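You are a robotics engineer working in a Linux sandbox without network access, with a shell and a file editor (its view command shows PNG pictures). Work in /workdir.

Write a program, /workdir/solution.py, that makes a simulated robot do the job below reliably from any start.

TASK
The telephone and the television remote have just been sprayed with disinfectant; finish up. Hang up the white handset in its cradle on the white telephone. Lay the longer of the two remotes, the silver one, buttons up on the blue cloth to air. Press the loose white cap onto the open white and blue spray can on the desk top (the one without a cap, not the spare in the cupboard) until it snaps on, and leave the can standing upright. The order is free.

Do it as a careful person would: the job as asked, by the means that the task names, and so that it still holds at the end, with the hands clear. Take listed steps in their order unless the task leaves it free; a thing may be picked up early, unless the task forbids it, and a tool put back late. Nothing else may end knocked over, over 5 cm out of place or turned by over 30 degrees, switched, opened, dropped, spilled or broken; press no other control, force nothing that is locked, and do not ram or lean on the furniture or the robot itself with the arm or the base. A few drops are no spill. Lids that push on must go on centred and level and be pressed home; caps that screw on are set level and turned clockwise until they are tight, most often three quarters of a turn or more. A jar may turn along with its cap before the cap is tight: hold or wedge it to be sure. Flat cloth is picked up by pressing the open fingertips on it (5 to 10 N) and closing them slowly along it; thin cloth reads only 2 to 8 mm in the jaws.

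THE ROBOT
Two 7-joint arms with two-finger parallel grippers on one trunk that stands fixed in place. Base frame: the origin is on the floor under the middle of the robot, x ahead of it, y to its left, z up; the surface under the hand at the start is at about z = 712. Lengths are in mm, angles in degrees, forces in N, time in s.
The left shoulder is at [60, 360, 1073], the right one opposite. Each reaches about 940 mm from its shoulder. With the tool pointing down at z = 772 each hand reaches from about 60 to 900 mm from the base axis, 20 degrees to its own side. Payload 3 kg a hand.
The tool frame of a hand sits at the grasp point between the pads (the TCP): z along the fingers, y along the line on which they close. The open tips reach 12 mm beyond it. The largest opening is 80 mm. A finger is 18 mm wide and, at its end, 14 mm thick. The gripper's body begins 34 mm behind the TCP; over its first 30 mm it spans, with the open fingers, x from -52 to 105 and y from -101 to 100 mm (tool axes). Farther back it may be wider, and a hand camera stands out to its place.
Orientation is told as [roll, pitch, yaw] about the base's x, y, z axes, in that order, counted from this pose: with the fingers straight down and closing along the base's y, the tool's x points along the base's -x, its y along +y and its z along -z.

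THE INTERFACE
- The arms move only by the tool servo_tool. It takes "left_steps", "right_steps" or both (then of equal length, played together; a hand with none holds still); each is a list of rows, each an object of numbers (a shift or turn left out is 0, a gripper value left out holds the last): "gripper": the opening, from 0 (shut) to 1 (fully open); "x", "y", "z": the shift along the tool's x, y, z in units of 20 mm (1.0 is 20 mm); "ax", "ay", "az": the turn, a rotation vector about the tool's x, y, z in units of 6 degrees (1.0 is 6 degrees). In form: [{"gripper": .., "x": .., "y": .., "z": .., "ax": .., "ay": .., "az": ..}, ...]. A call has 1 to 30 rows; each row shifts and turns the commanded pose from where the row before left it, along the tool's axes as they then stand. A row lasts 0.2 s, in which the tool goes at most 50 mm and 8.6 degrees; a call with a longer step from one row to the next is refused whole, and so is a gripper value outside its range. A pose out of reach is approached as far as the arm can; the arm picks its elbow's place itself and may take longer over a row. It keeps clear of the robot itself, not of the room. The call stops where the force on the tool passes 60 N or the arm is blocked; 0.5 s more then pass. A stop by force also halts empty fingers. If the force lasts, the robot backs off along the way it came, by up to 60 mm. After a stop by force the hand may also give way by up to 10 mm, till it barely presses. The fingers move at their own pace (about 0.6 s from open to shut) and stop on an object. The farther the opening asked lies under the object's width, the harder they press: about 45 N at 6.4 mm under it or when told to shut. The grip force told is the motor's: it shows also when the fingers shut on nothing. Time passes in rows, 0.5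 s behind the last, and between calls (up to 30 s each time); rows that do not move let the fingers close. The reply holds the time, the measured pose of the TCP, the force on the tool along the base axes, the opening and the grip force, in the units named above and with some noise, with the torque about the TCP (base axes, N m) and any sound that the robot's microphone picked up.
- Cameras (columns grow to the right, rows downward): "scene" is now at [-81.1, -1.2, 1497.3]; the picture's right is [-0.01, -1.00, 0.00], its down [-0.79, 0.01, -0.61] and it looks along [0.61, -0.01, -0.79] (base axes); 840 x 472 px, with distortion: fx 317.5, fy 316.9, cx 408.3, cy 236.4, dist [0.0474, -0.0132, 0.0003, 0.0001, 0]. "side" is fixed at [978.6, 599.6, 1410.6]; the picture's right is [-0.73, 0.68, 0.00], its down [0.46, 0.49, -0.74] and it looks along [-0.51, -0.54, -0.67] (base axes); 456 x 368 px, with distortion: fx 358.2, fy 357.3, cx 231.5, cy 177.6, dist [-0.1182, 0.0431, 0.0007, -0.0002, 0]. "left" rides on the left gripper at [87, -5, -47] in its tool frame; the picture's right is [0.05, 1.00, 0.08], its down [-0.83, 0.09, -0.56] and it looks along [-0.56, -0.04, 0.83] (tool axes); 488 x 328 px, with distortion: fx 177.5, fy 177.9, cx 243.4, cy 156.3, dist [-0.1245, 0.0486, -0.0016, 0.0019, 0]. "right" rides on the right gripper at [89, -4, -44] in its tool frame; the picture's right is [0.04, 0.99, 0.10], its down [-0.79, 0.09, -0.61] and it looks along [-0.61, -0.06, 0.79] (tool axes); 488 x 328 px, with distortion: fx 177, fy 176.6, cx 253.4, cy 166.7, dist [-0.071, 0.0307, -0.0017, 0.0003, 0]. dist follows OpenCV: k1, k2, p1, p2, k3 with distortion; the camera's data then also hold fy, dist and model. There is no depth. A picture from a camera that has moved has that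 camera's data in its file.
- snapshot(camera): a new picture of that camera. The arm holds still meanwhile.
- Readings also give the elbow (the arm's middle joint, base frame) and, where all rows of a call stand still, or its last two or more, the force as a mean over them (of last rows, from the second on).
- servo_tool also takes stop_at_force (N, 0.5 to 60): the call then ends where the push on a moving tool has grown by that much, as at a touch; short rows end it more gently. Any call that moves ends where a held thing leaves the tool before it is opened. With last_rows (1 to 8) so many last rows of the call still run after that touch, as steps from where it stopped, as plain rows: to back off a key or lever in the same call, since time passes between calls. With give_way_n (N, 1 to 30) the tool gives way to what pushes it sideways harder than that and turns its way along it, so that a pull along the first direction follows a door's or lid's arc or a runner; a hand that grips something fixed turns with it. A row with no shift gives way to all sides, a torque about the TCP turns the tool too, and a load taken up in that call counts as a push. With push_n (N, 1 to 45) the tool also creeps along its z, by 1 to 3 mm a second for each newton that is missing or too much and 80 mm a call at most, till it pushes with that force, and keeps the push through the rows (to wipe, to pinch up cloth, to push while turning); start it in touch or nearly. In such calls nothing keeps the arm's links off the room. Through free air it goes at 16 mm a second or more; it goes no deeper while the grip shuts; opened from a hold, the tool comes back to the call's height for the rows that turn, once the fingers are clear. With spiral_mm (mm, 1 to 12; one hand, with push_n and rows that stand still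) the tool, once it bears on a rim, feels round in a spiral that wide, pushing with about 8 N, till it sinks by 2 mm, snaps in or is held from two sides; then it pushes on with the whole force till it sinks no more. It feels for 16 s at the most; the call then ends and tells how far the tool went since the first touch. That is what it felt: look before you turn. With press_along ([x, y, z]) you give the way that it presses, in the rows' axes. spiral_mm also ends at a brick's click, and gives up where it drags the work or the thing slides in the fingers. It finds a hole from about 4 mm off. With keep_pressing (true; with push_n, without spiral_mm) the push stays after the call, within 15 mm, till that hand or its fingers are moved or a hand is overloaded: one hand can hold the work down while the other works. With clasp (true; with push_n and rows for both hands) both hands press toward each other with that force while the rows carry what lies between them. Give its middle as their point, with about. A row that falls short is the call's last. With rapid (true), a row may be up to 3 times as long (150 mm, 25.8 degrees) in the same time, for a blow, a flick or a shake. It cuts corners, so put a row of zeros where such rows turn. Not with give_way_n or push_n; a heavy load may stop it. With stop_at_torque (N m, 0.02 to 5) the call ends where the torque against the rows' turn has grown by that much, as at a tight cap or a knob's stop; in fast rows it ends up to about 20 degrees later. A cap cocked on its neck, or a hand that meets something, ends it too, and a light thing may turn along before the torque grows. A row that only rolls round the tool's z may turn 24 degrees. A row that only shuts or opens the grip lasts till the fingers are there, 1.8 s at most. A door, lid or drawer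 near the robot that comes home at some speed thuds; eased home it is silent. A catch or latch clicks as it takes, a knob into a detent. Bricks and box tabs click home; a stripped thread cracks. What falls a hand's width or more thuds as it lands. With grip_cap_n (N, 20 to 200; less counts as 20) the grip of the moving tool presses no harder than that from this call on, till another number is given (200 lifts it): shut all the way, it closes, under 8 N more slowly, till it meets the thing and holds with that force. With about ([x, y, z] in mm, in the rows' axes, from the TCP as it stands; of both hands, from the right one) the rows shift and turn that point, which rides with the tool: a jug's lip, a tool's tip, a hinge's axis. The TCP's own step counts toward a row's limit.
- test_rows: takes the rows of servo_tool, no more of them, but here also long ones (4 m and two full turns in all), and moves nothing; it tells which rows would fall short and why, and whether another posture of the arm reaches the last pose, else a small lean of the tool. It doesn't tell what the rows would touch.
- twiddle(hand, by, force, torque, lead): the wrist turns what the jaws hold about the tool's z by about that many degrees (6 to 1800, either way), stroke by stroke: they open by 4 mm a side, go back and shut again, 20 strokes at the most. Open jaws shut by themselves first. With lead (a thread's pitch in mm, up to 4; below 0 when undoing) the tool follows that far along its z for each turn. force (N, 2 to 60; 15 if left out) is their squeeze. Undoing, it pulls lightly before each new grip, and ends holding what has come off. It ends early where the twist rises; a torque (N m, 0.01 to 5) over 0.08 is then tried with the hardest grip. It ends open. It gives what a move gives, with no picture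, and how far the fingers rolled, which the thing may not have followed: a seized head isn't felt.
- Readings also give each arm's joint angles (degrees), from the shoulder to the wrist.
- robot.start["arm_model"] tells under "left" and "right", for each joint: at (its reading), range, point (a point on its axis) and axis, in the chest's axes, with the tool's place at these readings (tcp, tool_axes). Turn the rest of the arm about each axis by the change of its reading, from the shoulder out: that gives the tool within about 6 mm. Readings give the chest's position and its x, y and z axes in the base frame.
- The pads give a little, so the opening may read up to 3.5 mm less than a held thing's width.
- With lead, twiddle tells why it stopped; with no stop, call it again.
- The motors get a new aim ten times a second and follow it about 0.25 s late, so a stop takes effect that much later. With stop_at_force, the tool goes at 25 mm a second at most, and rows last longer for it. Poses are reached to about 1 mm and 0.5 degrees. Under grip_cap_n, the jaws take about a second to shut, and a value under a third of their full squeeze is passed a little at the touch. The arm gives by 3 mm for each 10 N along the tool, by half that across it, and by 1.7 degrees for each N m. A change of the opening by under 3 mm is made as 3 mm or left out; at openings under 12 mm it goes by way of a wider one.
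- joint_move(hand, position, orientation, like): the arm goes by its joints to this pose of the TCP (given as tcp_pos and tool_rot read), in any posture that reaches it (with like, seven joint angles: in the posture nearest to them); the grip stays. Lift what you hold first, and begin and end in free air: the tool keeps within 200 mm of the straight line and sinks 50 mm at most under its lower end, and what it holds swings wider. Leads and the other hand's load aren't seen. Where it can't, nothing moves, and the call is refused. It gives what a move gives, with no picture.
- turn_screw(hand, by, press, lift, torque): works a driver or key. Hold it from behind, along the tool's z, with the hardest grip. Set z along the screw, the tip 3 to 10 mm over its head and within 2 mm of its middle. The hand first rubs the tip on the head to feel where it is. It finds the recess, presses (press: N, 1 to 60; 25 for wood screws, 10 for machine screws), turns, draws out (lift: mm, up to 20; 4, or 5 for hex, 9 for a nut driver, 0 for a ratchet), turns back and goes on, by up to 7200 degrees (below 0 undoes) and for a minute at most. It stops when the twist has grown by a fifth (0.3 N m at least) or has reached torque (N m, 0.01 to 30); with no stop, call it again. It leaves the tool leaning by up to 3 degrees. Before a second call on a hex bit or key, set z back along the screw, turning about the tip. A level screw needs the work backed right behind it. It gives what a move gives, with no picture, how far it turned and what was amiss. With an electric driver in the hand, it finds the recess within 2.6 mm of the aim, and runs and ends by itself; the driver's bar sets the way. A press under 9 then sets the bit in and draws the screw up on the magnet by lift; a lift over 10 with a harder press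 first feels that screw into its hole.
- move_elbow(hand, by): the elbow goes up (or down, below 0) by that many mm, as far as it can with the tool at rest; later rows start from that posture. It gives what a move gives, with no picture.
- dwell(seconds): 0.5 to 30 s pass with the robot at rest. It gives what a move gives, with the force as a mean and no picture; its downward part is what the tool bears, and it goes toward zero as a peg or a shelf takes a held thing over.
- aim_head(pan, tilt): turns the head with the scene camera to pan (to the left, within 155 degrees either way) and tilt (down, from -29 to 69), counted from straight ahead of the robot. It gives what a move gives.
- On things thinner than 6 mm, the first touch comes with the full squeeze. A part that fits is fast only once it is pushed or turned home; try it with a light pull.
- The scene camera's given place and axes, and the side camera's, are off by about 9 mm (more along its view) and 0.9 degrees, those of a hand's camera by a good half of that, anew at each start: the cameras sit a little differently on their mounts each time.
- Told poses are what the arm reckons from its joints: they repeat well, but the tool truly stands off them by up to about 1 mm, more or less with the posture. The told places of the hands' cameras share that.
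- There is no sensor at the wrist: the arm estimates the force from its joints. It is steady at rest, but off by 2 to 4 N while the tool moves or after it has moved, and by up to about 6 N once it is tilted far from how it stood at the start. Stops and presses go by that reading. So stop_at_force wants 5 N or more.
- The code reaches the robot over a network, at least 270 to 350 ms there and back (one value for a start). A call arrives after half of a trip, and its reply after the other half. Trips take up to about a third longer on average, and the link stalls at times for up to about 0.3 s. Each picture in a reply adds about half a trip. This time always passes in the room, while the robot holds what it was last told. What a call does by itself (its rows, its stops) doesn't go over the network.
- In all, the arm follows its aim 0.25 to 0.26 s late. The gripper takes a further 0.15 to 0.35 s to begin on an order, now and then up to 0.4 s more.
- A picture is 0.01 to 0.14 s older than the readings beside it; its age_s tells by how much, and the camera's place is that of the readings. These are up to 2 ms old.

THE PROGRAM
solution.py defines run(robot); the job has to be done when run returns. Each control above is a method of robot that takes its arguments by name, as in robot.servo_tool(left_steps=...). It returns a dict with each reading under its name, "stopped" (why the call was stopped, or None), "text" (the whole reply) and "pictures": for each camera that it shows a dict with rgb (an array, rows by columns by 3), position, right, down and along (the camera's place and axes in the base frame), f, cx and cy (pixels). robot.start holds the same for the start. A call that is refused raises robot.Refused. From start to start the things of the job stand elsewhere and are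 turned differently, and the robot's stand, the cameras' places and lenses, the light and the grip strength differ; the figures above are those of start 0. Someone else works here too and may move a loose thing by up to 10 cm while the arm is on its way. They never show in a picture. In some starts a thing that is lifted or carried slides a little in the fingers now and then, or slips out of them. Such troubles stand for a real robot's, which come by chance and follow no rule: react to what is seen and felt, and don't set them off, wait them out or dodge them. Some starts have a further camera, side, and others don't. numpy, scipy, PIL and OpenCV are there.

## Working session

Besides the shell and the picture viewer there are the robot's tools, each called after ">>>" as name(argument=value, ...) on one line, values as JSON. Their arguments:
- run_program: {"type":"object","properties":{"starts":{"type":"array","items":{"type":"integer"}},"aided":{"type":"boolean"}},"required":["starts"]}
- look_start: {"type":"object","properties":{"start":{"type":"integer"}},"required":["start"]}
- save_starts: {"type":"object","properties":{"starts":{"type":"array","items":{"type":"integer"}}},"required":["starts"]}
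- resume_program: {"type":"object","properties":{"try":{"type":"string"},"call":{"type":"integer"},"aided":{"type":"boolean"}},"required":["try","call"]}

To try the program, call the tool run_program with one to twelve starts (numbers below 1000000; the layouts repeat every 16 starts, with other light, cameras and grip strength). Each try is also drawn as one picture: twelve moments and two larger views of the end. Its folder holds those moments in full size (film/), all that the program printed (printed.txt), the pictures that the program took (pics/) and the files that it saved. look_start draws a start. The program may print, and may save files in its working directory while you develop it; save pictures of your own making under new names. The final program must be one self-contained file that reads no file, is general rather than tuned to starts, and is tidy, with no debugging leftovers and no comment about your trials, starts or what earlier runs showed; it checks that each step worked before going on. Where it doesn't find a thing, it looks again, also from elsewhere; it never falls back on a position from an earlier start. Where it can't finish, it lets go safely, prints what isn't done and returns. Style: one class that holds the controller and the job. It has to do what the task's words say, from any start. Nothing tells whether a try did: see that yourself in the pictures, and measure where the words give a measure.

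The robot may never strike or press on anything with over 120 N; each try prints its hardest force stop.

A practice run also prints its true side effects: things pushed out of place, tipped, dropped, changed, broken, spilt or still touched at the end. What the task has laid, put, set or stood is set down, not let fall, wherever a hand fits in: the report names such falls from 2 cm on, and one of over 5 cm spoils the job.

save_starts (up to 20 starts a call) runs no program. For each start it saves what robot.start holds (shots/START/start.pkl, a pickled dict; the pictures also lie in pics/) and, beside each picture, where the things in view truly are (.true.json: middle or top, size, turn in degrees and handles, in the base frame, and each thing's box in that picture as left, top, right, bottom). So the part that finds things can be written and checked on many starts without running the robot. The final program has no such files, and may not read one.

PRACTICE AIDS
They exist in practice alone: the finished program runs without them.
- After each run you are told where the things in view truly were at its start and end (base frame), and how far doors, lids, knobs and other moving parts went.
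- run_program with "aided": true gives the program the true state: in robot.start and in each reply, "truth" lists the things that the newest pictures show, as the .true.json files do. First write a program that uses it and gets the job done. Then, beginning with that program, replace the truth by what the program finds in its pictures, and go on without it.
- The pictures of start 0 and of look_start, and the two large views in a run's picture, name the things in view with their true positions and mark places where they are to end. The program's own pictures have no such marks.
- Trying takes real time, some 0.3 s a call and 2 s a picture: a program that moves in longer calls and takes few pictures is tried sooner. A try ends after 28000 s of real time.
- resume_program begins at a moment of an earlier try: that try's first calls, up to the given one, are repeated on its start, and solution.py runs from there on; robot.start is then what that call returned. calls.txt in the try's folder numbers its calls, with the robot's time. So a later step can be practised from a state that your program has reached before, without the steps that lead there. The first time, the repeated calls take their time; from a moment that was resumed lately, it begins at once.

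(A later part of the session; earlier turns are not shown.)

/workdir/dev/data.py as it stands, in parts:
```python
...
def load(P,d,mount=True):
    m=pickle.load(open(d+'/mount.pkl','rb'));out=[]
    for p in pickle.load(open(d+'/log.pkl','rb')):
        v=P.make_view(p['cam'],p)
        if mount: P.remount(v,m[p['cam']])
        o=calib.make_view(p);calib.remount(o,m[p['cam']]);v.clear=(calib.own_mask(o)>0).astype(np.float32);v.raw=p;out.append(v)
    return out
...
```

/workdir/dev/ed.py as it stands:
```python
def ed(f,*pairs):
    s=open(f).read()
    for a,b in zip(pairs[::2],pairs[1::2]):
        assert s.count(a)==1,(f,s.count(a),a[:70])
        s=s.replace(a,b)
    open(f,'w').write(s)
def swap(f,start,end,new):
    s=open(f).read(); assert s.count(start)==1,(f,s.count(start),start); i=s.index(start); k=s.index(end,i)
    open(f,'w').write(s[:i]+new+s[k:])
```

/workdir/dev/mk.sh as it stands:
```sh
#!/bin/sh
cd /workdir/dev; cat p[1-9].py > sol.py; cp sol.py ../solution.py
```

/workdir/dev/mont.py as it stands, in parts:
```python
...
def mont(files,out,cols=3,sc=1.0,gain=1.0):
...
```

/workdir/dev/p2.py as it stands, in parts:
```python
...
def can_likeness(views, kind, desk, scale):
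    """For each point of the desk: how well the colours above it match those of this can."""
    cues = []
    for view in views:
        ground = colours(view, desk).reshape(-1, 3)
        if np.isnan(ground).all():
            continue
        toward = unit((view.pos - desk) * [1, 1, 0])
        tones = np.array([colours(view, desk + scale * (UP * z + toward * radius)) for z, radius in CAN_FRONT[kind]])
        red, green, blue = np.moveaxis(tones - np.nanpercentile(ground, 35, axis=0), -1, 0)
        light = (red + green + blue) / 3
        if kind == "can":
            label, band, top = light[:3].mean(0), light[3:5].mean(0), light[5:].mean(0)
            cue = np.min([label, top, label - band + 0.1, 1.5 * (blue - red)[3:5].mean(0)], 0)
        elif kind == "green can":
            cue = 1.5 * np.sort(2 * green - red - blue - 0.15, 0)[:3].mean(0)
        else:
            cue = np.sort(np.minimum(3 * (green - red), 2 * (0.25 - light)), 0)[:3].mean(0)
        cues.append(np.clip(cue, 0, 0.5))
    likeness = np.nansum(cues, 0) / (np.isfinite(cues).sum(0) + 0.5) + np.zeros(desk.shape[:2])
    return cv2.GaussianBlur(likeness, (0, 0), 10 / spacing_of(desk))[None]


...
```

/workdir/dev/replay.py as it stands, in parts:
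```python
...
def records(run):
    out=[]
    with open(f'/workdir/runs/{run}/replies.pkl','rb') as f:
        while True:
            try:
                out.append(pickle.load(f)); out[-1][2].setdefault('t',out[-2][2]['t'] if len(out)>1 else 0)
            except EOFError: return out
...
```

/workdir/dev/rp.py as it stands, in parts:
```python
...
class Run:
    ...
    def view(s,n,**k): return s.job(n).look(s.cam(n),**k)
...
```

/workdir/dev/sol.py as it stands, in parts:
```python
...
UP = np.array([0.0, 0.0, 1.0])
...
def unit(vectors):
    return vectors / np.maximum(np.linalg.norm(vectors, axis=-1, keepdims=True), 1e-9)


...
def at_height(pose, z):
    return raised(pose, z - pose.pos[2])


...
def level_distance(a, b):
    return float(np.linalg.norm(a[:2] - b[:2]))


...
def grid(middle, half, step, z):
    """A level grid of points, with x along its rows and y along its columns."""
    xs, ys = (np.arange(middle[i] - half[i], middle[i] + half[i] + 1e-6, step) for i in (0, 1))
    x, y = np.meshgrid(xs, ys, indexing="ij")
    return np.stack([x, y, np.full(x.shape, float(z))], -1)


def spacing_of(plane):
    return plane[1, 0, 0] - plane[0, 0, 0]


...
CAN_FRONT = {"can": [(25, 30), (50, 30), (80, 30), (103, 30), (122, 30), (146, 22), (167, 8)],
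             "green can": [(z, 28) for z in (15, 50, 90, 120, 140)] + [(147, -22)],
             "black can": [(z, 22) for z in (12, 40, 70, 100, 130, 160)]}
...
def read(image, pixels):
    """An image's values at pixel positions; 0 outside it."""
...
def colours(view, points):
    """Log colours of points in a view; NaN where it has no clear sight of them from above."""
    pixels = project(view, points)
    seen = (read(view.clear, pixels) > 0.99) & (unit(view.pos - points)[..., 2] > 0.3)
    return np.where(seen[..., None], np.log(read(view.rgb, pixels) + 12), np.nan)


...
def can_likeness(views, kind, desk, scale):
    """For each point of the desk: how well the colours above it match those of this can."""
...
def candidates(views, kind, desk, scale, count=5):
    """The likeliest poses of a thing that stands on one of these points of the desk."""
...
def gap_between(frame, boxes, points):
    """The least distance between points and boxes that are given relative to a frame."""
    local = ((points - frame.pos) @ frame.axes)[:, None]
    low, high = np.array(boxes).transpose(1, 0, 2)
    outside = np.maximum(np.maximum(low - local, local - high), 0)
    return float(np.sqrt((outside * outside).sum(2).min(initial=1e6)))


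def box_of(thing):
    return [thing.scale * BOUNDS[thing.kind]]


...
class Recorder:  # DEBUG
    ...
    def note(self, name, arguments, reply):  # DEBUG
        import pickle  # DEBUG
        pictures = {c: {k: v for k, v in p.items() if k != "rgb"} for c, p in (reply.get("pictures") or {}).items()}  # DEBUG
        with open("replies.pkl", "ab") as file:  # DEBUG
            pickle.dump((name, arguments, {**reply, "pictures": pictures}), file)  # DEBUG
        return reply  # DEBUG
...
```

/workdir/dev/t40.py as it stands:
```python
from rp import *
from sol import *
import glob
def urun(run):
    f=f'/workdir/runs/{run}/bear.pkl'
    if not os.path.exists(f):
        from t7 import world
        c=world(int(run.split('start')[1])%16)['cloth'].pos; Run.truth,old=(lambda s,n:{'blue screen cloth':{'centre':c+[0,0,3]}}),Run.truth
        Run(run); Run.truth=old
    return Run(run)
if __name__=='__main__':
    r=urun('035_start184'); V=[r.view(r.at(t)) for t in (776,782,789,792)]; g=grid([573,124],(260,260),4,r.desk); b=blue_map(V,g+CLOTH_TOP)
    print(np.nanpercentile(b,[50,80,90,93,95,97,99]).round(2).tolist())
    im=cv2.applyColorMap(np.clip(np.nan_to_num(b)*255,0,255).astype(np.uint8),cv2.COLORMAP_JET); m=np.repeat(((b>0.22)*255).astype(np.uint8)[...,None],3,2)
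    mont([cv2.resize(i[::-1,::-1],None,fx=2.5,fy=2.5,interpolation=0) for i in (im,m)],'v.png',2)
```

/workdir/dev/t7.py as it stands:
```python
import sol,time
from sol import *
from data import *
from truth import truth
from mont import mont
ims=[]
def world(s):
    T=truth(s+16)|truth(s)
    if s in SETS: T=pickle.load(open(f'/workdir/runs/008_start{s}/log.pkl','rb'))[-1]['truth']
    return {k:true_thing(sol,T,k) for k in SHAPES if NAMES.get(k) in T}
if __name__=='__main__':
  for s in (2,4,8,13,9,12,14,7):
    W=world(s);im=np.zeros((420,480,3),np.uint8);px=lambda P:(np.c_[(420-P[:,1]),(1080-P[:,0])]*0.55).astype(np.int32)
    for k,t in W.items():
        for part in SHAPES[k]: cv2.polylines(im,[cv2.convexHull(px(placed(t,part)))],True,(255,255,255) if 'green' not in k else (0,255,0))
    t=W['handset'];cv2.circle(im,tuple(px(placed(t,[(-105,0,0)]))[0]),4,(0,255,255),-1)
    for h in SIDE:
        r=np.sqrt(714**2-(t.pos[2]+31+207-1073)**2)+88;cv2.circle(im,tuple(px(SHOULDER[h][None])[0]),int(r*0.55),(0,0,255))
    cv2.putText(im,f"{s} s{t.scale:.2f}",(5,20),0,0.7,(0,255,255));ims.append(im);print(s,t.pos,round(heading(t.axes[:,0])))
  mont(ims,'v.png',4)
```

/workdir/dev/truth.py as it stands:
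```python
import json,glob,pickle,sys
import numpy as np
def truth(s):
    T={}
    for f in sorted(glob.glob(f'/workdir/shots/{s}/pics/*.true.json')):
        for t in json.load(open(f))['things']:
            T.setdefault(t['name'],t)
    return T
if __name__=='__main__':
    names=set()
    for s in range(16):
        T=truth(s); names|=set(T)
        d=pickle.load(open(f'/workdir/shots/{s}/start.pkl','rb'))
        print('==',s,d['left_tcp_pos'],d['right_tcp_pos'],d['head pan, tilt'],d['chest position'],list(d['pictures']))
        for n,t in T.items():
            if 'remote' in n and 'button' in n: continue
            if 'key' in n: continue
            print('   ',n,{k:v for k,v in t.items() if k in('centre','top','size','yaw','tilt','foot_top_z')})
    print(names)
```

>>> run_program(starts=[213,219])

```text
start 213: the program ran to its end; ended at 437 s after 215 calls; force stops 0; side effects: fogger was pushed out of place; picture: runs/038_start213/film.png
truly, at the start (base frame, mm): telephone handset middle [493.0, 81.0, 720.0], turned 10.0 degrees; telephone cradle top [618.0, 307.0, 731.0], turned -85.0 degrees; television remote middle [348.0, -213.0, 710.0], turned -178.0 degrees; blue screen cloth middle [351.0, 135.0, 703.0], its own corners [[419.0, 215.0, 703.0], [275.0, 203.0, 702.0], [288.0, 60.0, 702.0], [430.0, 73.0, 702.0]], 100% lying open; disinfectant spray can middle [660.0, -11.0, 778.0], turned -111.0 degrees; telephone flash key middle [578.0, 212.0, 732.0], slid to -0.0 (shut 0.0, open 2.0); telephone redial key middle [575.0, 242.0, 732.0], slid to -0.0 (shut 0.0, open 2.0); telephone number zero key middle [603.0, 229.0, 732.0], slid to -0.0 (shut 0.0, open 2.0); telephone hash key middle [604.0, 210.0, 732.0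], slid to -0.0 (shut 0.0, open 2.0); telephone star key middle [601.0, 248.0, 732.0], slid to -0.0 (shut 0.0, open 2.0); disinfectant spray button middle [660.0, -11.0, 866.0], slid to -0.0 (shut 0.0, open 2.0); telephone number eight key middle [621.0, 230.0, 732.0], slid to -0.0 (shut 0.0, open 2.0); telephone number nine key middle [623.0, 211.0, 732.0], slid to -0.0 (shut 0.0, open 2.0); telephone number seven key middle [620.0, 249.0, 732.0], slid to -0.0 (shut 0.0, open 2.0); telephone number five key middle [640.0, 232.0, 732.0], slid to -0.0 (shut 0.0, open 2.0); telephone number six key middle [642.0, 213.0, 732.0], slid to -0.0 (shut 0.0, open 2.0)
truly, at the end (base frame, mm): telephone handset middle [616.0, 308.0, 752.0], turned -85.0 degrees; telephone cradle top [618.0, 307.0, 731.0], turned -85.0 degrees; television remote middle [350.0, 138.0, 715.0], turned 146.0 degrees; blue screen cloth middle [351.0, 139.0, 702.0], its own corners [[411.0, 226.0, 703.0], [271.0, 201.0, 702.0], [292.0, 59.0, 702.0], [434.0, 84.0, 702.0]], 100% lying open; disinfectant spray can middle [660.0, -11.0, 778.0], turned -111.0 degrees; black cleaner cap middle [451.0, -431.0, 854.0], turned 180.0 degrees; stereo power button middle [409.0, 655.0, 783.0], slid to -0.0 (shut 0.0, open 2.0); stereo tuning knob middle [420.0, 709.0, 793.0], turned to 0.0 degrees (shut 0.0, open 270.0); stereo source button middle [439.0, 657.0, 783.0], slid to -0.0 (shut 0.0, open 2.0); stereo disc lid middle [532.0, 676.0, 784.0], turned to -0.0 degrees (shut 0.0, open 100.0); music disc middle [531.0, 684.0, 775.0], turned -145.0 degrees; black screen cleaner can middle [451.0, -431.0, 771.0], turned 180.0 degrees
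truly, parts that move: telephone flash key slides from 0 (shut) to 2 (open) mm: -0 at the start, -0 to -0 on the way, -0 at the end; telephone redial key slides from 0 (shut) to 2 (open) mm: -0 at the start, -0 to -0 on the way, -0 at the end; telephone number zero key slides from 0 (shut) to 2 (open) mm: -0 at the start, -0 to -0 on the way, -0 at the end; telephone hash key slides from 0 (shut) to 2 (open) mm: -0 at the start, -0 to -0 on the way, -0 at the end; telephone star key slides from 0 (shut) to 2 (open) mm: -0 at the start, -0 to -0 on the way, -0 at the end; disinfectant spray button slides from 0 (shut) to 2 (open) mm: -0 at the start, -0 to -0 on the way, -0 at the end; telephone number eight key slides from 0 (shut) to 2 (open) mm: -0 at the start, -0 to -0 on the way, -0 at the end; telephone number nine key slides from 0 (shut) to 2 (open) mm: -0 at the start, -0 to -0 on the way, -0 at the end
All done.

start 219: the program ran to its end; ended at 588 s after 272 calls; force stops 0; side effects: none; picture: runs/038_start219/film.png
truly, at the start (base frame, mm): telephone handset middle [757.0, -57.0, 740.0], turned 105.0 degrees; telephone cradle top [759.0, 191.0, 751.0], turned -96.0 degrees; television remote middle [353.0, -327.0, 730.0], turned 74.0 degrees; blue screen cloth middle [457.0, 66.0, 722.0], its own corners [[540.0, 135.0, 722.0], [392.0, 148.0, 721.0], [378.0, 2.0, 721.0], [525.0, -12.0, 721.0]], 100% lying open; disinfectant spray can middle [787.0, -194.0, 800.0], turned -42.0 degrees; black cleaner cap middle [454.0, -527.0, 878.0], turned 169.0 degrees; disinfectant spray button middle [787.0, -194.0, 890.0], slid to -0.0 (shut 0.0, open 2.0); green fogger cap middle [514.0, -89.0, 846.0], turned -145.0 degrees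; black screen cleaner can middle [454.0, -527.0, 792.0], turned 169.0 degrees; telephone flash key middle [701.0, 102.0, 753.0], slid to -0.0 (shut 0.0, open 2.0); order sheet middle [616.0, -443.0, 719.0], its own corners [[729.0, -315.0, 719.0], [520.0, -302.0, 719.0], [503.0, -571.0, 719.0], [712.0, -584.0, 719.0]], 100% lying open; card case lid middle [468.0, -419.0, 729.0], turned to -0.0 degrees (shut 0.0, open 115.0); metal card case middle [469.0, -420.0, 723.0], turned -134.0 degrees; green fogger can middle [514.0, -89.0, 782.0], turned -145.0 degrees; telephone number nine key middle [747.0, 93.0, 753.0], slid to -0.0 (shut 0.0, open 2.0); coiled handset cord middle [751.0, 92.0, 751.0]
truly, at the end (base frame, mm): telephone handset middle [758.0, 192.0, 773.0], turned -96.0 degrees; telephone cradle top [759.0, 191.0, 751.0], turned -96.0 degrees; television remote middle [457.0, 65.0, 734.0], turned 38.0 degrees; blue screen cloth middle [457.0, 66.0, 721.0], its own corners [[540.0, 134.0, 721.0], [392.0, 148.0, 721.0], [378.0, 2.0, 721.0], [525.0, -12.0, 721.0]], 100% lying open; disinfectant spray can middle [786.0, -193.0, 800.0], turned -43.0 degrees; black cleaner cap middle [454.0, -527.0, 878.0], turned 169.0 degrees; black screen cleaner can middle [454.0, -527.0, 792.0], turned 169.0 degrees; stereo power button middle [611.0, 582.0, 805.0], slid to -0.0 (shut 0.0, open 2.0)
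truly, parts that move: disinfectant spray button slides from 0 (shut) to 2 (open) mm: -0 at the start, -0 to -0 on the way, -0 at the end; telephone flash key slides from 0 (shut) to 2 (open) mm: -0 at the start, -0 to -0 on the way, -0 at the end; card case lid turns from 0 (shut) to 115 (open) degrees: -0 at the start, -0 to -0 on the way, -0 at the end; telephone number nine key slides from 0 (shut) to 2 (open) mm: -0 at the start, -0 to -0 on the way, -0 at the end; left mouse button slides from 0 (shut) to 1 (open) mm: -0 at the start, -0 to -0 on the way, -0 at the end; mouse wheel turns from 0 (shut) to 360 (open) degrees: 0 at the start, 0 to 0 on the way, 0 at the end; stereo power button slides from 0 (shut) to 2 (open) mm: -0 at the start, -0 to -0 on the way, -0 at the end; telephone number four key slides from 0 (shut) to 2 (open) mm: -0 at the start, -0 to -0 on the way, -0 at the end
Trouble: the right hand did not get where it was sent
All done.
```

```bash
cd /workdir; grep "bearings\|^plan\|carry\|^find" runs/038_start213/debug.txt | cut -c1-200; echo; grep -B6 -A6 TROUBLE runs/038_start219/debug.txt | cut -c1-200; grep -h bearings runs/0[23]*/debug.txt | cut -c1-150 | head -30
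```

```text
find handset [([492.4, 83.3, 699.9], 0, 0.93, 0.93), ([617.7, 311.7, 699.8], 0, 0.36, 0.57), ([350.3, -214.8, 700.0], 0, 0.23, 0.68)]
find phone [([621.4, 264.4, 700.2], 0, 0.98, 1.0), ([584.9, -268.1, 699.2], 0, 0.29, 0.62), ([595.8, -360.6, 699.8], 0, 0.21, 0.63)]
find cap [([322.5, -7.0, 699.8], 0, 0.99, 0.91), ([482.5, 148.6, 700.3], 0, 0.4, 0.71), ([660.0, -11.0, 700.2], 0, 0.39, 0.48)]
find handset [([493.0, 83.4, 699.8], 1, 0.93, 0.97), ([492.4, 83.3, 699.9], 0, 0.93, 0.97), ([480.5, 80.5, 748.0], 150, 0.54, 0.97)]
find cap [([322.7, -7.1, 700.2], 1, 0.99, 0.91), ([322.5, -6.9, 700.2], 0, 0.99, 0.91), ([328.1, -25.9, 717.8], 82, 0.45, 0.91)]
find remote [([349.1, -213.4, 699.7], 0, 0.7, 0.73), ([349.1, -212.4, 700.1], 6, 0.71, 0.73), ([349.1, -212.4, 700.1], 5, 0.71, 0.73)]
find phone [([621.4, 264.5, 699.9], 0, 0.97, 0.91), ([582.4, -266.4, 699.3], 0, 0.23, 0.63), ([599.0, -362.8, 699.9], 0, 0.16, 0.66)]
find can [([659.6, -11.0, 700.9], 0, 0.88, 0.23), ([424.8, -10.5, 700.1], 0, 0.11, 0.12), ([387.3, 165.9, 700.0], 0, 0.09, 0.13)]
bearings 700.0 0.985 {'green can': [951.0, 629.0, 700.0], 'can': [660.0, -11.0, 701.0], 'black can 0': [463.0, -435.0, 700.0], 'black can 1': [495.0, -611.0, 700.0]}
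plan handset - left set cost 8 at [ 0.  0. 31.] 37 [-80.   0.   0.] [-175.    0.    0.] to [618. 308. 731.] 5 0 phone 447 484
carry 145.9 150 [-0.6, -0.4, -1.7]
find handset [([618.9, 308.1, 731.7], 0, 0.7, 0.61), ([620.1, 298.3, 779.8], 155, 0.45, 0.61), ([621.6, 228.5, 717.4], 95, 0.44, 0.45)]
plan cap - right set cost 11 at [ 0.  0. 26.] 53 [139.   0.   0.] [140.   0.   0.] to [660. -11. 838.] 0 0 can 379 606
carry 274.5 235 [0.4, 0.6, -1.3]
plan remote - left set cost 0 at [ 0.  0. 15.] 46 [2. 0. 0.] [-34.   0.   0.] to [351. 137. 704.] -34 0 cloth 575 315
carry 383.6 62 [-0.8, -2.7, -2.8]

in place? 362.2 cap [0.1 0.3 0.3] 0.8 {'cap', 'handset'} None
plan remote - right set cost 0 at [ 0.  0. 15.] 48 [75.  0. -4.] [42.  0.  0.] to [458.  65. 723.] 42 0 cloth 237 510
follow 385.8 remote [ 353.9 -326.8  718.7] [0.9 0.1 0. ] 73.9 lean 4.0 0.69 94
follow 394.6 remote [ 354.1 -326.4  718.7] [0.2 0.4 0. ] 73.5 lean 4.0 0.65 160
missed right 397.9 [  0.9  -2.8 -45.8] [-0.4 -0.  -0.2] [ 353. -326.  769.]
missed right 400.5 [  0.6  -2.9 -45. ] [-0.9  0.2 -0.2] [ 353. -326.  769.]
TROUBLE 400.5 the right hand did not get where it was sent
follow 436.4 remote [ 352.7 -326.8  719.1] [-1.5 -0.3  0.3] 74.6 lean 4.0 0.92 281
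in place? 464.7 remote [-104.1 -392.3   -3.8] 4.0 {'cap', 'handset'} True
plan remote - left set cost 7 at [15.  0. 15.] 48 [-105.    0.    0.] [-142.    0.    0.] to [456.  65. 723.] 38 0 cloth 660 430
follow 491.4 remote [ 352.5 -326.9  719.1] [-0.2 -0.1  0. ] 75.0 lean 4.0 0.73 90
follow 500.3 remote [ 353.3 -327.2  719.1] [ 0.8 -0.4  0. ] 74.8 lean 4.0 0.72 142
follow 505.2 remote [ 353.6 -327.4  719.1] [ 0.3 -0.1  0. ] 74.6 lean 4.0 0.72 184
bearings 712.6 1.0 {'green can': [440.0, 19.0, 713.0], 'can': [635.0, -61.0, 713.0], 'black can 0': [440.0, -553.0, 713.0], 'black can 1': [420.0, -41
bearings 688.0 0.975 {'green can': [467.0, 86.0, 688.0], 'can': [586.0, -31.0, 689.0], 'black can 0': [479.0, -358.0, 688.0], 'black can 1': [575.0, 7
bearings 777.3 1.096 {'green can': [456.0, -230.0, 777.0], 'can': [722.0, -348.0, 776.0], 'black can 1': [468.0, -706.0, 777.0]}
bearings 792.1 1.096 {'green can': [576.0, -152.0, 792.0], 'can': [666.0, -312.0, 793.0]}
bearings 699.6 0.986 {'green can': [414.0, -12.0, 700.0], 'can': [659.0, -11.0, 700.0], 'black can 0': [450.0, -440.0, 700.0], 'black can 1': [494.0, 
bearings 780.2 1.102 {'green can': [651.0, -51.0, 780.0], 'can': [898.0, -63.0, 780.0], 'black can 0': [647.0, -527.0, 780.0]}
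bearings 780.6 1.102 {'green can': [543.0, -133.0, 781.0], 'can': [797.0, -265.0, 780.0]}
bearings 771.2 1.077 {'green can': [597.0, -86.0, 771.0], 'can': [918.0, -297.0, 771.0]}
bearings 725.9 1.025 {'green can': [440.0, 44.0, 726.0], 'can': [623.0, -29.0, 726.0], 'black can 0': [488.0, -600.0, 726.0], 'black can 1': [460.0, -
bearings 776.7 1.098 {'green can': [663.0, 27.0, 777.0], 'can': [892.0, -122.0, 777.0], 'black can 0': [635.0, -457.0, 777.0]}
bearings 713.1 0.996 {'green can': [443.0, 15.0, 713.0], 'can': [635.0, -60.0, 714.0], 'black can 0': [427.0, -409.0, 713.0], 'black can 1': [459.0, -
bearings 689.5 0.98 {'green can': [457.0, 86.0, 690.0], 'can': [585.0, -31.0, 690.0], 'black can 0': [517.0, -538.0, 690.0], 'black can 1': [469.0, -3
bearings 714.1 1.011 {'green can': [450.0, 21.0, 714.0], 'can': [583.0, -135.0, 715.0], 'black can 0': [482.0, -627.0, 714.0], 'black can 1': [450.0, 
bearings 700.4 0.986 {'green can': [414.0, -9.0, 700.0], 'can': [660.0, -12.0, 701.0], 'black can 0': [502.0, -613.0, 700.0], 'black can 1': [518.0, -
bearings 780.9 1.099 {'green can': [651.0, -51.0, 781.0], 'can': [898.0, -62.0, 781.0], 'black can 0': [639.0, -527.0, 781.0]}
bearings 719.9 1.022 {'green can': [515.0, -89.0, 720.0], 'can': [787.0, -194.0, 719.0], 'black can 0': [851.0, 511.0, 720.0], 'black can 1': [455.0, 
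bearings 712.5 0.996 {'green can': [442.0, 16.0, 713.0], 'can': [635.0, -59.0, 713.0], 'black can 0': [426.0, -412.0, 713.0], 'black can 1': [458.0, -
bearings 689.4 0.979 {'green can': [457.0, 86.0, 689.0], 'can': [586.0, -31.0, 690.0], 'black can 0': [517.0, -538.0, 689.0], 'black can 1': [469.0, -
bearings 715.1 1.011 {'green can': [454.0, 21.0, 715.0], 'can': [583.0, -135.0, 716.0], 'black can 0': [486.0, -615.0, 715.0], 'black can 1': [450.0, 
bearings 712.9 0.996 {'green can': [443.0, 15.0, 713.0], 'can': [635.0, -59.0, 714.0], 'black can 0': [423.0, -413.0, 713.0], 'black can 1': [459.0, -
bearings 689.9 0.979 {'green can': [457.0, 86.0, 690.0], 'can': [585.0, -31.0, 690.0], 'black can 0': [517.0, -538.0, 690.0], 'black can 1': [469.0, -
bearings 713.8 1.011 {'green can': [450.0, 21.0, 714.0], 'can': [583.0, -135.0, 714.0], 'black can 0': [486.0, -615.0, 714.0], 'black can 1': [450.0, 
bearings 712.9 0.995 {'green can': [443.0, 15.0, 713.0], 'can': [635.0, -59.0, 714.0], 'black can 0': [423.0, -413.0, 713.0], 'black can 1': [459.0, -
bearings 689.2 0.979 {'green can': [457.0, 86.0, 689.0], 'can': [585.0, -31.0, 689.0], 'black can 0': [517.0, -538.0, 689.0], 'black can 1': [473.0, -
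bearings 713.9 1.01 {'green can': [450.0, 21.0, 714.0], 'can': [583.0, -135.0, 715.0], 'black can 0': [482.0, -627.0, 714.0], 'black can 1': [450.0, -
bearings 778.1 1.099 {'green can': [668.0, 25.0, 778.0], 'can': [892.0, -122.0, 777.0], 'black can 0': [628.0, -459.0, 778.0], 'black can 1': [684.0, 
bearings 792.9 1.098 {'green can': [575.0, -150.0, 793.0], 'can': [666.0, -313.0, 794.0], 'black can 0': [631.0, -630.0, 793.0], 'black can 1': [647.0
bearings 801.6 1.129 {'green can': [650.0, -48.0, 802.0], 'can': [725.0, -180.0, 803.0], 'black can 0': [634.0, -536.0, 802.0]}
bearings 770.6 1.079 {'green can': [602.0, -86.0, 771.0], 'can': [920.0, -297.0, 771.0], 'black can 0': [590.0, -546.0, 771.0]}
bearings 778.4 1.098 {'green can': [668.0, 25.0, 778.0], 'can': [892.0, -122.0, 778.0], 'black can 0': [628.0, -459.0, 778.0], 'black can 1': [684.0, 
```

```bash
cd /workdir/dev; cat > t43.py <<'E'
from t40 import *
from t7 import world
from multiprocessing import Pool
def one(run):
    try:
        r=urun(run); V=[r.view(n) for n in r.survey]
    except Exception as e: return None
    W=world(int(run.split('start')[1])%16)
    g=grid(W['cloth'].pos+[200,-150,0],(400,640),4,r.desk)
    return run,V,g,r.scale,W
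if __name__=='__main__':
    runs={}
    for f in sorted(glob.glob('/workdir/runs/*/replies.pkl')):
        run=f.split('/')[-2]
        if 'bearings' in open(f.replace('replies.pkl','debug.txt')).read() and run.split('start')[1].isdigit(): runs[run.split('start')[1]]=run
    with Pool(4) as p: S=[s for s in p.map(one,list(runs.values())) if s]
    pickle.dump(S,open('/tmp/surveys.pkl','wb')); print(len(S), list(S[0][4]))
    ims=[]
    for run,V,g,scale,W in S:
        c=candidates(V,'green can',g,scale,3)
        print(run,[(round(level_distance(k.pos,W['green can'].pos)),round(float(k.likeness),2)) for k in c])
        if run.endswith('213'):
            L=can_likeness(V,'green can',g,scale)[0]
            ims=[cv2.resize(cv2.applyColorMap((L*500).clip(0,255).astype(np.uint8),cv2.COLORMAP_JET)[::-1,::-1],(488,328))]+[cv2.resize((v.rgb[...,::-1]*1.4).clip(0,255).astype(np.uint8),(488,328)) for v in V[:5]]
            mont(ims,'v.png',3)
E
nproc; python t43.py
```

```text
2Traceback (most recent call last):
  File "/workdir/dev/t43.py", line 15, in <module>
    if 'bearings' in open(f.replace('replies.pkl','debug.txt')).read() and run.split('start')[1].isdigit(): runs[run.split('start')[1]]=run
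                     ~~~~^^^^^^^^^^^^^^^^^^^^^^^^^^^^^^^^^^^^^^
FileNotFoundError: [Errno 2] No such file or directory: '/workdir/runs/028_start144/debug.txt'
```

View /workdir/dev/v.png

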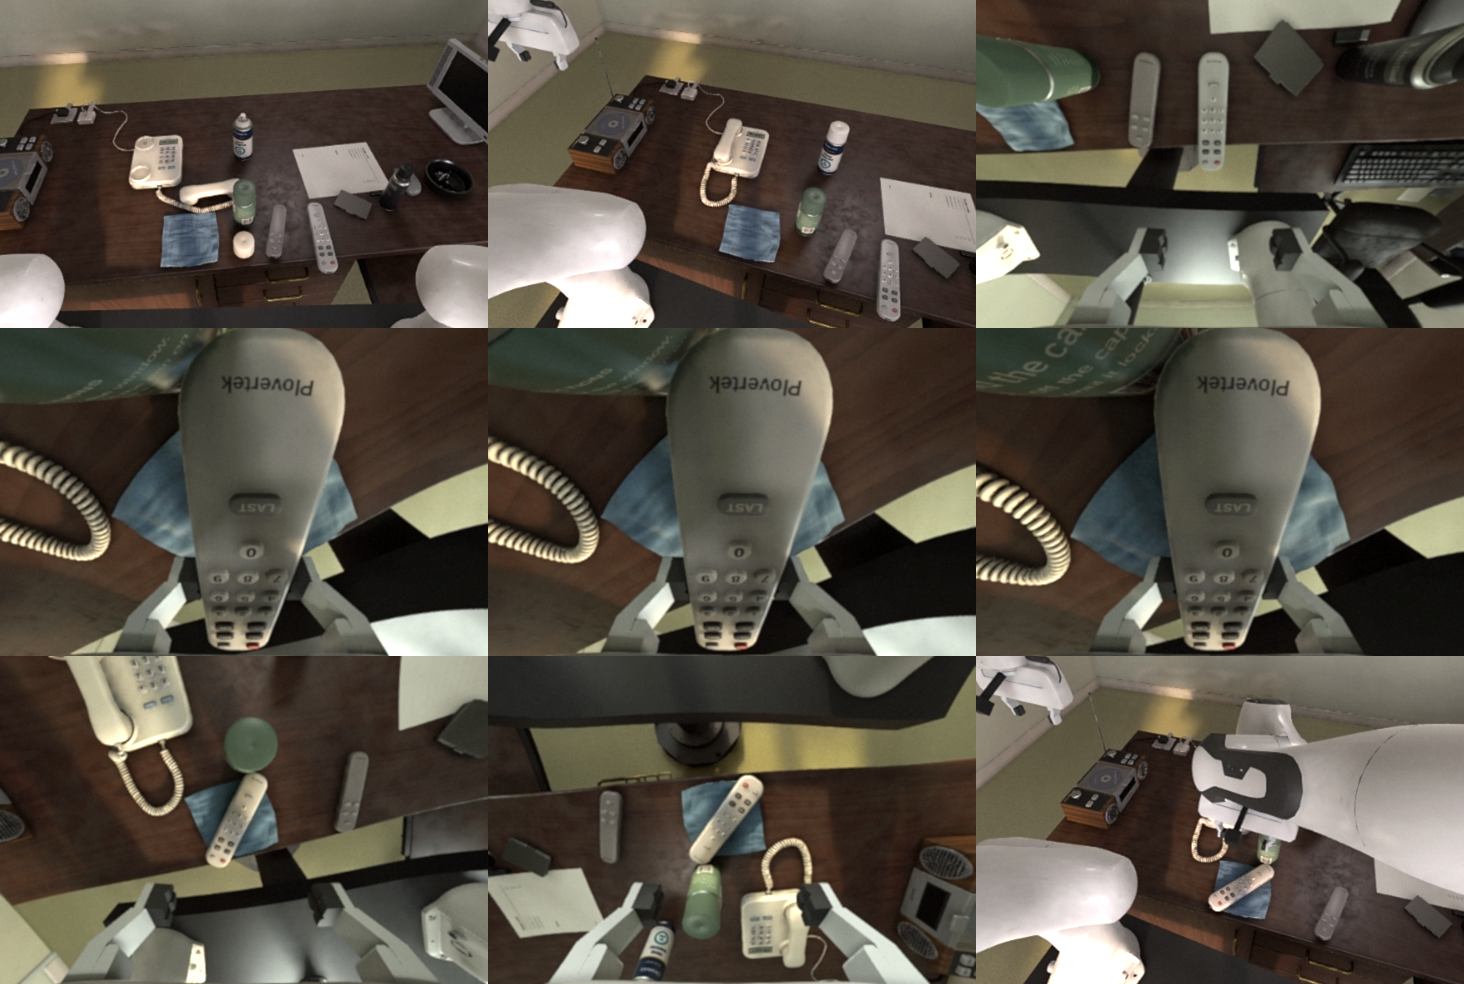

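```bash
cd /workdir/dev; sed -i "s|if 'bearings' in open|if os.path.exists(f.replace('replies.pkl','debug.txt')) and 'bearings' in open|; s/Pool(4)/Pool(2)/" t43.py; python t43.py
```

```text
39 ['handset', 'phone', 'remote', 'cap', 'can', 'green can', 'black can', 'cloth']
014_start2 [(9, 0.24), (162, 0.1), (184, 0.09)]
016_start3 [(1, 0.24)]
033_start4 [(5, 0.2)]
014_start5 [(2, 0.16)]
014_start6 [(5, 0.24), (213, 0.18), (205, 0.18)]
034_start12 [(6, 0.15)]
016_start14 [(3, 0.23)]Traceback (most recent call last):
  File "/workdir/dev/t43.py", line 21, in <module>
    print(run,[(round(level_distance(k.pos,W['green can'].pos)),round(float(k.likeness),2)) for k in c])
                                           ~^^^^^^^^^^^^^
KeyError: 'green can'
```

```bash
cd /workdir/dev; cat > t44.py <<'E'
from t40 import *
S=pickle.load(open('/tmp/surveys.pkl','rb'))
for run,V,g,scale,W in S:
    c=candidates(V,'green can',g,scale,3); T=W.get('green can',c[0])
    print(run,[(round(level_distance(k.pos,T.pos)),round(float(k.likeness),2)) for k in c],(T.pos-W['cloth'].pos).round()[:2],end='; ')
    if run.endswith('213'):
        L=can_likeness(V,'green can',g,scale)[0]
        ims=[cv2.resize(cv2.applyColorMap((L*800).clip(0,255).astype(np.uint8),cv2.COLORMAP_JET)[::-1,::-1],(488,328))]+[cv2.resize((v.rgb[...,::-1]*1.4).clip(0,255).astype(np.uint8),(488,328)) for v in V[:5]]
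        mont(ims,'v.png',3)
E
python t44.py
```

```text
014_start2 [(9, 0.24), (162, 0.1), (184, 0.09)] [  63. -173.]; 016_start3 [(1, 0.24)] [  69. -143.]; 033_start4 [(5, 0.2)] [  79. -162.]; 014_start5 [(2, 0.16)] [  62. -145.]; 014_start6 [(5, 0.24), (213, 0.18), (205, 0.18)] [  65. -173.]; 034_start12 [(6, 0.15)] [  50. -171.]; 016_start14 [(3, 0.23)] [  67. -163.]; 034_start7 [(0, 0.27)] [  84. -154.]; 033_start8 [(4, 0.2), (514, 0.11), (565, 0.11)] [  78. -171.]; 033_start9 [(3, 0.21)] [  51. -170.]; 016_start11 [(5, 0.17), (505, 0.09), (595, 0.09)] [  57. -155.]; 016_start13 [(3, 0.29)] [  71. -153.]; 016_start15 [(3, 0.25)] [  54. -156.]; 019_start100 [(5, 0.23), (212, 0.14), (586, 0.12)] [  79. -162.]; 019_start107 [(5, 0.2)] [  57. -155.]; 019_start110 [(3, 0.22)] [  67. -163.]; 020_start128 [(4, 0.19)] [  60. -159.]; 020_start129 [(3, 0.22)] [  79. -129.]; 020_start130 [(3, 0.2)] [  63. -173.]; 020_start132 [(5, 0.25), (93, 0.1)] [  79. -162.]; 020_start133 [(2, 0.17)] [  62. -145.]; 020_start134 [(5, 0.22)] [  65. -173.]; 020_start135 [(0, 0.22)] [  84. -154.]; 020_start137 [(7, 0.18)] [  51. -170.]; 020_start138 [(3, 0.22), (633, 0.11), (608, 0.1)] [  57. -149.]; 020_start140 [(2, 0.19)] [  50. -171.]; 032_start144 [(3, 0.22), (195, 0.1), (186, 0.09)] [  60. -159.]; 032_start145 [(3, 0.14)] [  79. -129.]; 032_start147 [(3, 0.16)] [  69. -143.]; 021_start149 [(4, 0.17), (832, 0.09), (787, 0.09)] [  62. -145.]; 021_start150 [(1, 0.24), (127, 0.09)] [  65. -173.]; 021_start155 [(1, 0.24), (595, 0.1), (496, 0.1)] [  57. -155.]; 035_start162 [(5, 0.25)] [  63. -173.]; 035_start164 [(8, 0.15), (218, 0.09)] [  79. -162.]; 036_start168 [(2, 0.19)] [  78. -171.]; 035_start184 [(4, 0.24)] [  78. -171.]; 036_start200 [(7, 0.18)] [  78. -171.]; 038_start213 [(832, 0.19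), (4, 0.16), (779, 0.14)] [  62. -145.]; 038_start219 [(5, 0.25), (662, 0.09), (595, 0.08)] [  57. -155.]; 
```

View /workdir/dev/v.png

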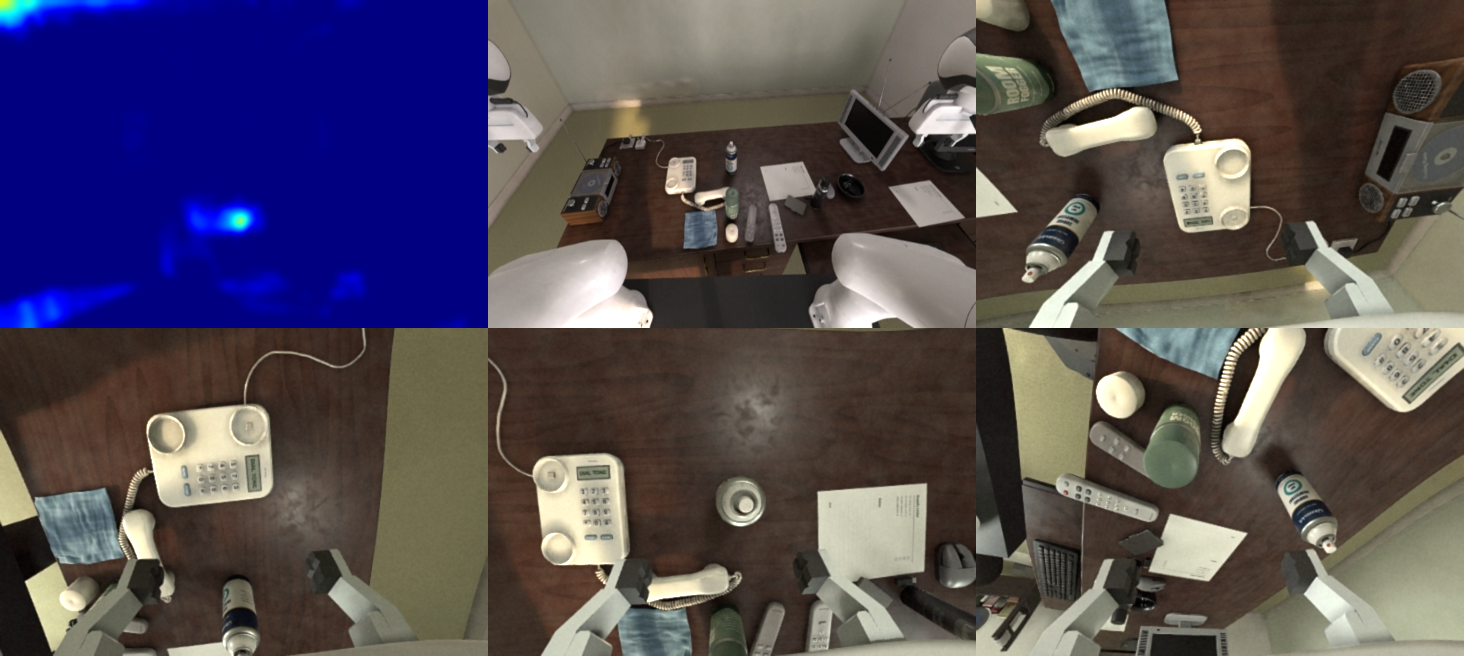

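```bash
cd /workdir/dev; cat > t45.py <<'E'
from t40 import *
import warnings; warnings.simplefilter('ignore')
S=pickle.load(open('/tmp/surveys.pkl','rb')); kind='green can'; out=[]
for run,V,g,scale,W in S:
    g=g[::2,::2]; T=W.get('green can') or candidates(V,kind,g,scale,3)[0]; X=[]
    for view in V:
        ground = colours(view, g).reshape(-1, 3)
        toward = unit((view.pos - g) * [1, 1, 0])
        tones = np.array([colours(view, g + scale * (UP * z + toward * radius)) for z, radius in CAN_FRONT[kind]])
        X.append((tones - np.nanpercentile(ground, 35, axis=0)).astype(np.float16))
    D=np.linalg.norm((g-T.pos)[...,:2],axis=2); X=np.array(X); at=np.unravel_index(D.argmin(),D.shape)
    r,gr,b=np.moveaxis(X[:,:,at[0],at[1]].astype(float),-1,0)
    out.append((run,X,D)); print(run[9:],np.round([np.nanmedian(gr-r),np.nanmedian(gr-b),np.nanmedian(gr)],2).tolist(),end='; ')
pickle.dump(out,open('/tmp/green.pkl','wb'))
E
python t45.py; cat > t46.py <<'E'
from t40 import *
import warnings; warnings.simplefilter('ignore')
G=pickle.load(open('/tmp/green.pkl','rb'))
def test(name,cue,sur,extra=0.5):
    R=[]
    for run,X,D in G:
        r,g,b=np.moveaxis(X.astype(np.float32),-1,0)
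        c=np.clip(np.sort(cue(r,g,b),1)[:,:3].mean(1),0,0.5)
        L=(np.nansum(c,0)/(np.isfinite(c).sum(0)+extra)).astype(np.float32); L=cv2.GaussianBlur(L,(0,0),10/8)-sur*cv2.GaussianBlur(L,(0,0),45/8)
        at=np.where(D<25,L,-1).argmax()
        R.append((L[D<25].max(),L[D>70].max(),D.flat[at]))
    R=np.array(R); q=R[:,1]/R[:,0]
    print(name,sur,extra,'true min/med',np.percentile(R[:,0],[0,50]).round(2).tolist(),'ratio',np.sort(q)[-4:].round(2).tolist(),'err',R[:,2].max().round())
for sur in (0,1):
  for extra in (0.5,2):
    test('old',lambda r,g,b:1.5*(2*g-r-b-0.15),sur,extra)
    test('min',lambda r,g,b:3*np.minimum(g-r-0.2,g-b),sur,extra)
    test('min3',lambda r,g,b:3*np.minimum(g-r-0.25,g-b+0.05),sur,extra)
E
python t46.py
```

```text
2 [0.3, 0.13, 0.52]; 3 [0.36, 0.09, 0.45]; 4 [0.33, 0.05, 0.45]; 5 [0.27, 0.08, 0.42]; 6 [0.33, 0.09, 0.56]; 12 [0.3, 0.04, 0.57]; 14 [0.32, 0.1, 0.55]; 7 [0.34, 0.08, 0.55]; 8 [0.31, 0.09, 0.54]; 9 [0.31, 0.08, 0.52]; 11 [0.29, 0.09, 0.73]; 13 [0.33, 0.14, 0.42]; 15 [0.34, 0.1, 0.47]; 100 [0.33, 0.07, 0.53]; 107 [0.3, 0.09, 0.4]; 110 [0.31, 0.09, 0.56]; 128 [0.34, 0.07, 0.5]; 129 [0.3, 0.1, 0.51]; 130 [0.32, 0.1, 0.36]; 132 [0.35, 0.08, 0.56]; 133 [0.3, 0.08, 0.48]; 134 [0.29, 0.12, 0.57]; 135 [0.3, 0.08, 0.57]; 137 [0.3, 0.06, 0.57]; 138 [0.29, 0.12, 0.49]; 140 [0.29, 0.09, 0.52]; 144 [0.32, 0.1, 0.45]; 145 [0.28, 0.06, 0.62]; 147 [0.31, 0.06, 0.55]; 149 [0.32, 0.05, 0.45]; 150 [0.32, 0.11, 0.48]; 155 [0.28, 0.18, 0.68]; 162 [0.37, 0.05, 0.44]; 164 [0.31, 0.05, 0.48]; 168 [0.33, 0.05, 0.48]; 184 [0.3, 0.12, 0.55]; 200 [0.3, 0.07, 0.59]; 213 [0.3, 0.04, 0.47]; 219 [0.34, 0.12, 0.61]; old 0 0.5 true min/med [0.14, 0.21] ratio [0.58, 0.59, 0.75, 1.2] err 9.0
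min 0 0.5 true min/med [0.03, 0.09] ratio [0.57, 0.61, 0.61, 0.62] err 11.0
min3 0 0.5 true min/med [0.02, 0.06] ratio [0.94, 0.94, 1.07, 1.08] err 22.0
old 0 2 true min/med [0.12, 0.18] ratio [0.54, 0.57, 0.69, 0.74] err 9.0
min 0 2 true min/med [0.02, 0.08] ratio [0.57, 0.61, 0.62, 0.62] err 11.0
min3 0 2 true min/med [0.02, 0.05] ratio [0.92, 0.95, 1.07, 1.08] err 22.0
old 1 0.5 true min/med [0.1, 0.15] ratio [0.47, 0.47, 0.48, 0.71] err 9.0
min 1 0.5 true min/med [0.02, 0.07] ratio [0.52, 0.53, 0.55, 0.56] err 11.0
min3 1 0.5 true min/med [0.01, 0.04] ratio [0.9, 0.92, 1.09, 1.13] err 20.0
old 1 2 true min/med [0.09, 0.12] ratio [0.43, 0.43, 0.45, 0.47] err 9.0
min 1 2 true min/med [0.02, 0.06] ratio [0.53, 0.53, 0.55, 0.57] err 11.0
min3 1 2 true min/med [0.01, 0.04] ratio [0.9, 0.9, 1.1, 1.11] err 20.0
```

```bash
cd /workdir; for f in runs/0[123]*/debug.txt; do awk '/^plan remote/{r=1} /^plan (cap|handset)/{r=0} r&&/^carry/{printf "%s ", $3}' $f; done; echo; cd dev; cat > t47.py <<'E'
from t40 import *
import warnings; warnings.simplefilter('ignore')
S=pickle.load(open('/tmp/surveys.pkl','rb'))
for kind in sys.argv[1:]:
  R=[]
  for run,V,g,scale,W in S:
    if kind not in W: continue
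    if kind=='black can': g=g[g[:,0,0]>min(t.pos[0] for k,t in W.items() if k!=kind)+40]
    L=can_likeness(V,kind,g,scale)[0]; D=np.linalg.norm((g-W[kind].pos)[...,:2],axis=2)
    if D.min()>20: print(run,'outside'); continue
    R.append((L[D<30].max(),L[D>70].max(),D.flat[np.where(D<30,L,-1).argmax()]))
  R=np.array(R)
  print(kind,'true',np.percentile(R[:,0],[0,5,15,50]).round(2).tolist(),'false',np.percentile(R[:,1],[15,50,85,100]).round(2).tolist(),'ratio',np.sort(R[:,1]/R[:,0])[-5:].round(2).tolist(),'err',np.percentile(R[:,2],[50,100]).round())
E
python t47.py can "green can" "black can"; cp p2.py p2.v33; python - <<'E'
from ed import *
ed('p2.py','''    likeness = np.nansum(cues, 0) / (np.isfinite(cues).sum(0) + 0.5) + np.zeros(desk.shape[:2])
    return cv2.GaussianBlur(likeness, (0, 0), 10 / spacing_of(desk))[None]
''','''    likeness = 1.7 * np.nansum(cues, 0) / (np.isfinite(cues).sum(0) + 2) + np.zeros(desk.shape[:2])
    here, around = (cv2.GaussianBlur(likeness, (0, 0), blur / spacing_of(desk)) for blur in (10, 45))
    return (here - around)[None]
''','''how well the colours above it match those of this can."""''','''how much better than those around it the colours above it match this can."""''')
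E
sh mk.sh 2>/dev/null || (cd ..; sh dev/mk.sh); python t47.py can "green can" "black can"
```

```text
200 197 230 182 230 200 200 200 216 200 183 200 200 182 198 216 182 182 200 200 182 200 200 200 198 200 200 200 216 216 68 216 216 62 183 
can true [0.24, 0.28, 0.29, 0.33] false [0.13, 0.15, 0.18, 0.24] ratio [0.66, 0.67, 0.69, 0.69, 0.84] err [ 6. 13.]
green can true [0.14, 0.15, 0.16, 0.21] false [0.06, 0.08, 0.11, 0.19] ratio [0.58, 0.58, 0.59, 0.73, 1.18] err [4. 9.]
black can true [0.11, 0.13, 0.14, 0.19] false [0.12, 0.15, 0.2, 0.23] ratio [1.14, 1.15, 1.16, 1.18, 1.19] err [15. 27.]
can true [0.22, 0.26, 0.29, 0.32] false [0.1, 0.11, 0.13, 0.17] ratio [0.43, 0.45, 0.46, 0.52, 0.56] err [ 6. 13.]
green can true [0.15, 0.16, 0.17, 0.21] false [0.04, 0.05, 0.07, 0.1] ratio [0.4, 0.42, 0.43, 0.44, 0.47] err [3. 9.]
black can true [0.09, 0.1, 0.12, 0.16] false [0.08, 0.1, 0.13, 0.18] ratio [1.04, 1.04, 1.08, 1.11, 1.16] err [15. 27.]
```

```bash
cd /workdir/dev; python - <<'E'
from replay import *
R=records('038_start219')
for n,(name,a,r) in enumerate(R):
    if 372<r['t']<401 and name!='snapshot' and name!='dwell':
        print(n,name,r['t'],r.get('stopped'),r.get('right_tcp_pos'),r.get('right_joint angles'),r.get('right_elbow'),r['text'][:300].split('\nt:')[0] if name=='test_rows' else [l for l in r['text'].split('\n') if not l.startswith(('left','right_','t:','chest','head'))])
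print([j['range'] for j in R[0][2]['arm_model']['right']['joints']] if 'joints' in R[0][2]['arm_model']['right'] else R[0][2]['arm_model']['right'].keys())
E
cat > t48.py <<'E'
from t40 import *
import warnings; warnings.simplefilter('ignore')
S=pickle.load(open('/tmp/surveys.pkl','rb')); kind='black can'
for run,V,g,scale,W in S:
    known=[t for k,t in W.items() if k!=kind]
    g=g[g[:,0,0]>min(t.pos[0] for t in known)+40]
    c=[c for c in candidates(V,kind,g,scale,3) if all(gap_between(t,box_of(t),at_height(c,t.pos[2]).pos[None])>60 for t in known)]
    print([((k.pos-W['cloth'].pos).round()[:2].astype(int).tolist(),round(float(k.likeness),2)) for k in c if -560<(k.pos-W['cloth'].pos)[1]],end=' ')
E
python t48.py
```

```text
167 aim_head 372.9 None [329.5, -600.1, 1150.4] [-21.4, -37.9, -16.2, 140.9, -10.4, 75.9, -31.9] [-71.1, -334.0, 1371.0] []
170 test_rows 374.2 None None None None every row is in reach
171 servo_tool 383.1 None [353.0, -325.5, 973.9] [12.9, -42.5, -7.0, 172.9, -8.8, 45.9, -61.3] [-86.9, -403.9, 1361.0] ["right joints allow a turn about the tool's z of: [230.0, -190.0]"]
173 servo_tool 385.8 None [352.9, -325.7, 973.8] [12.9, -42.5, -7.0, 172.9, -8.8, 45.9, -61.3] [-86.9, -403.9, 1361.0] ["right joints allow a turn about the tool's z of: [230.0, -190.0]"]
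175 servo_tool 393.2 None [352.4, -326.6, 823.3] [55.2, -5.4, -60.7, 173.4, -43.5, 8.0, -36.7] [125.1, -392.1, 1391.2] ["right joints allow a turn about the tool's z of: [150.0, -30.0]"]
178 servo_tool 396.5 None [352.4, -326.5, 814.9] [59.5, -1.3, -62.0, 174.0, -34.1, 3.9, -42.3] [139.0, -370.0, 1390.1] ['right hand out of reach, approached as far as the arm can: row 2 (row 2: joint 4 at its end (1 is at the shoulder); short by 9.0 mm and 0.0 degrees)', "right joints allow a turn about the tool's z of: [160.0, -40.0]"]
180 servo_tool 399.0 None [352.6, -326.5, 814.1] [60.4, -1.2, -62.0, 174.0, -30.5, 4.3, -44.8] [138.9, -367.9, 1390.2] ['right hand out of reach, approached as far as the arm can: row 1 (row 1: joint 4 at its end (1 is at the shoulder); short by 8.0 mm and 0.0 degrees)', "right joints allow a turn about the tool's z of: [160.0, -10.0]"]
dict_keys(['at', 'range', 'point', 'axis', 'slides', 'tcp', 'tool_axes'])
[] [([120, 490], 0.1)] [] [] [([372, 490], 0.08)] [] [] [] [] [] [] [] [([356, 446], 0.18), ([136, 470], 0.16)] [] [([416, 490], 0.14)] [] [([136, 490], 0.09)] [([192, 490], 0.1)] [] [] [([292, 490], 0.11)] [] [] [([392, 490], 0.11)] [] [] [] [] [] [([84, 490], 0.15)] [] [([392, 446], 0.13), ([172, 474], 0.12)] [] [] [([372, 490], 0.1)] [([364, 490], 0.1)] [([132, 490], 0.09)] [] [] 
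```

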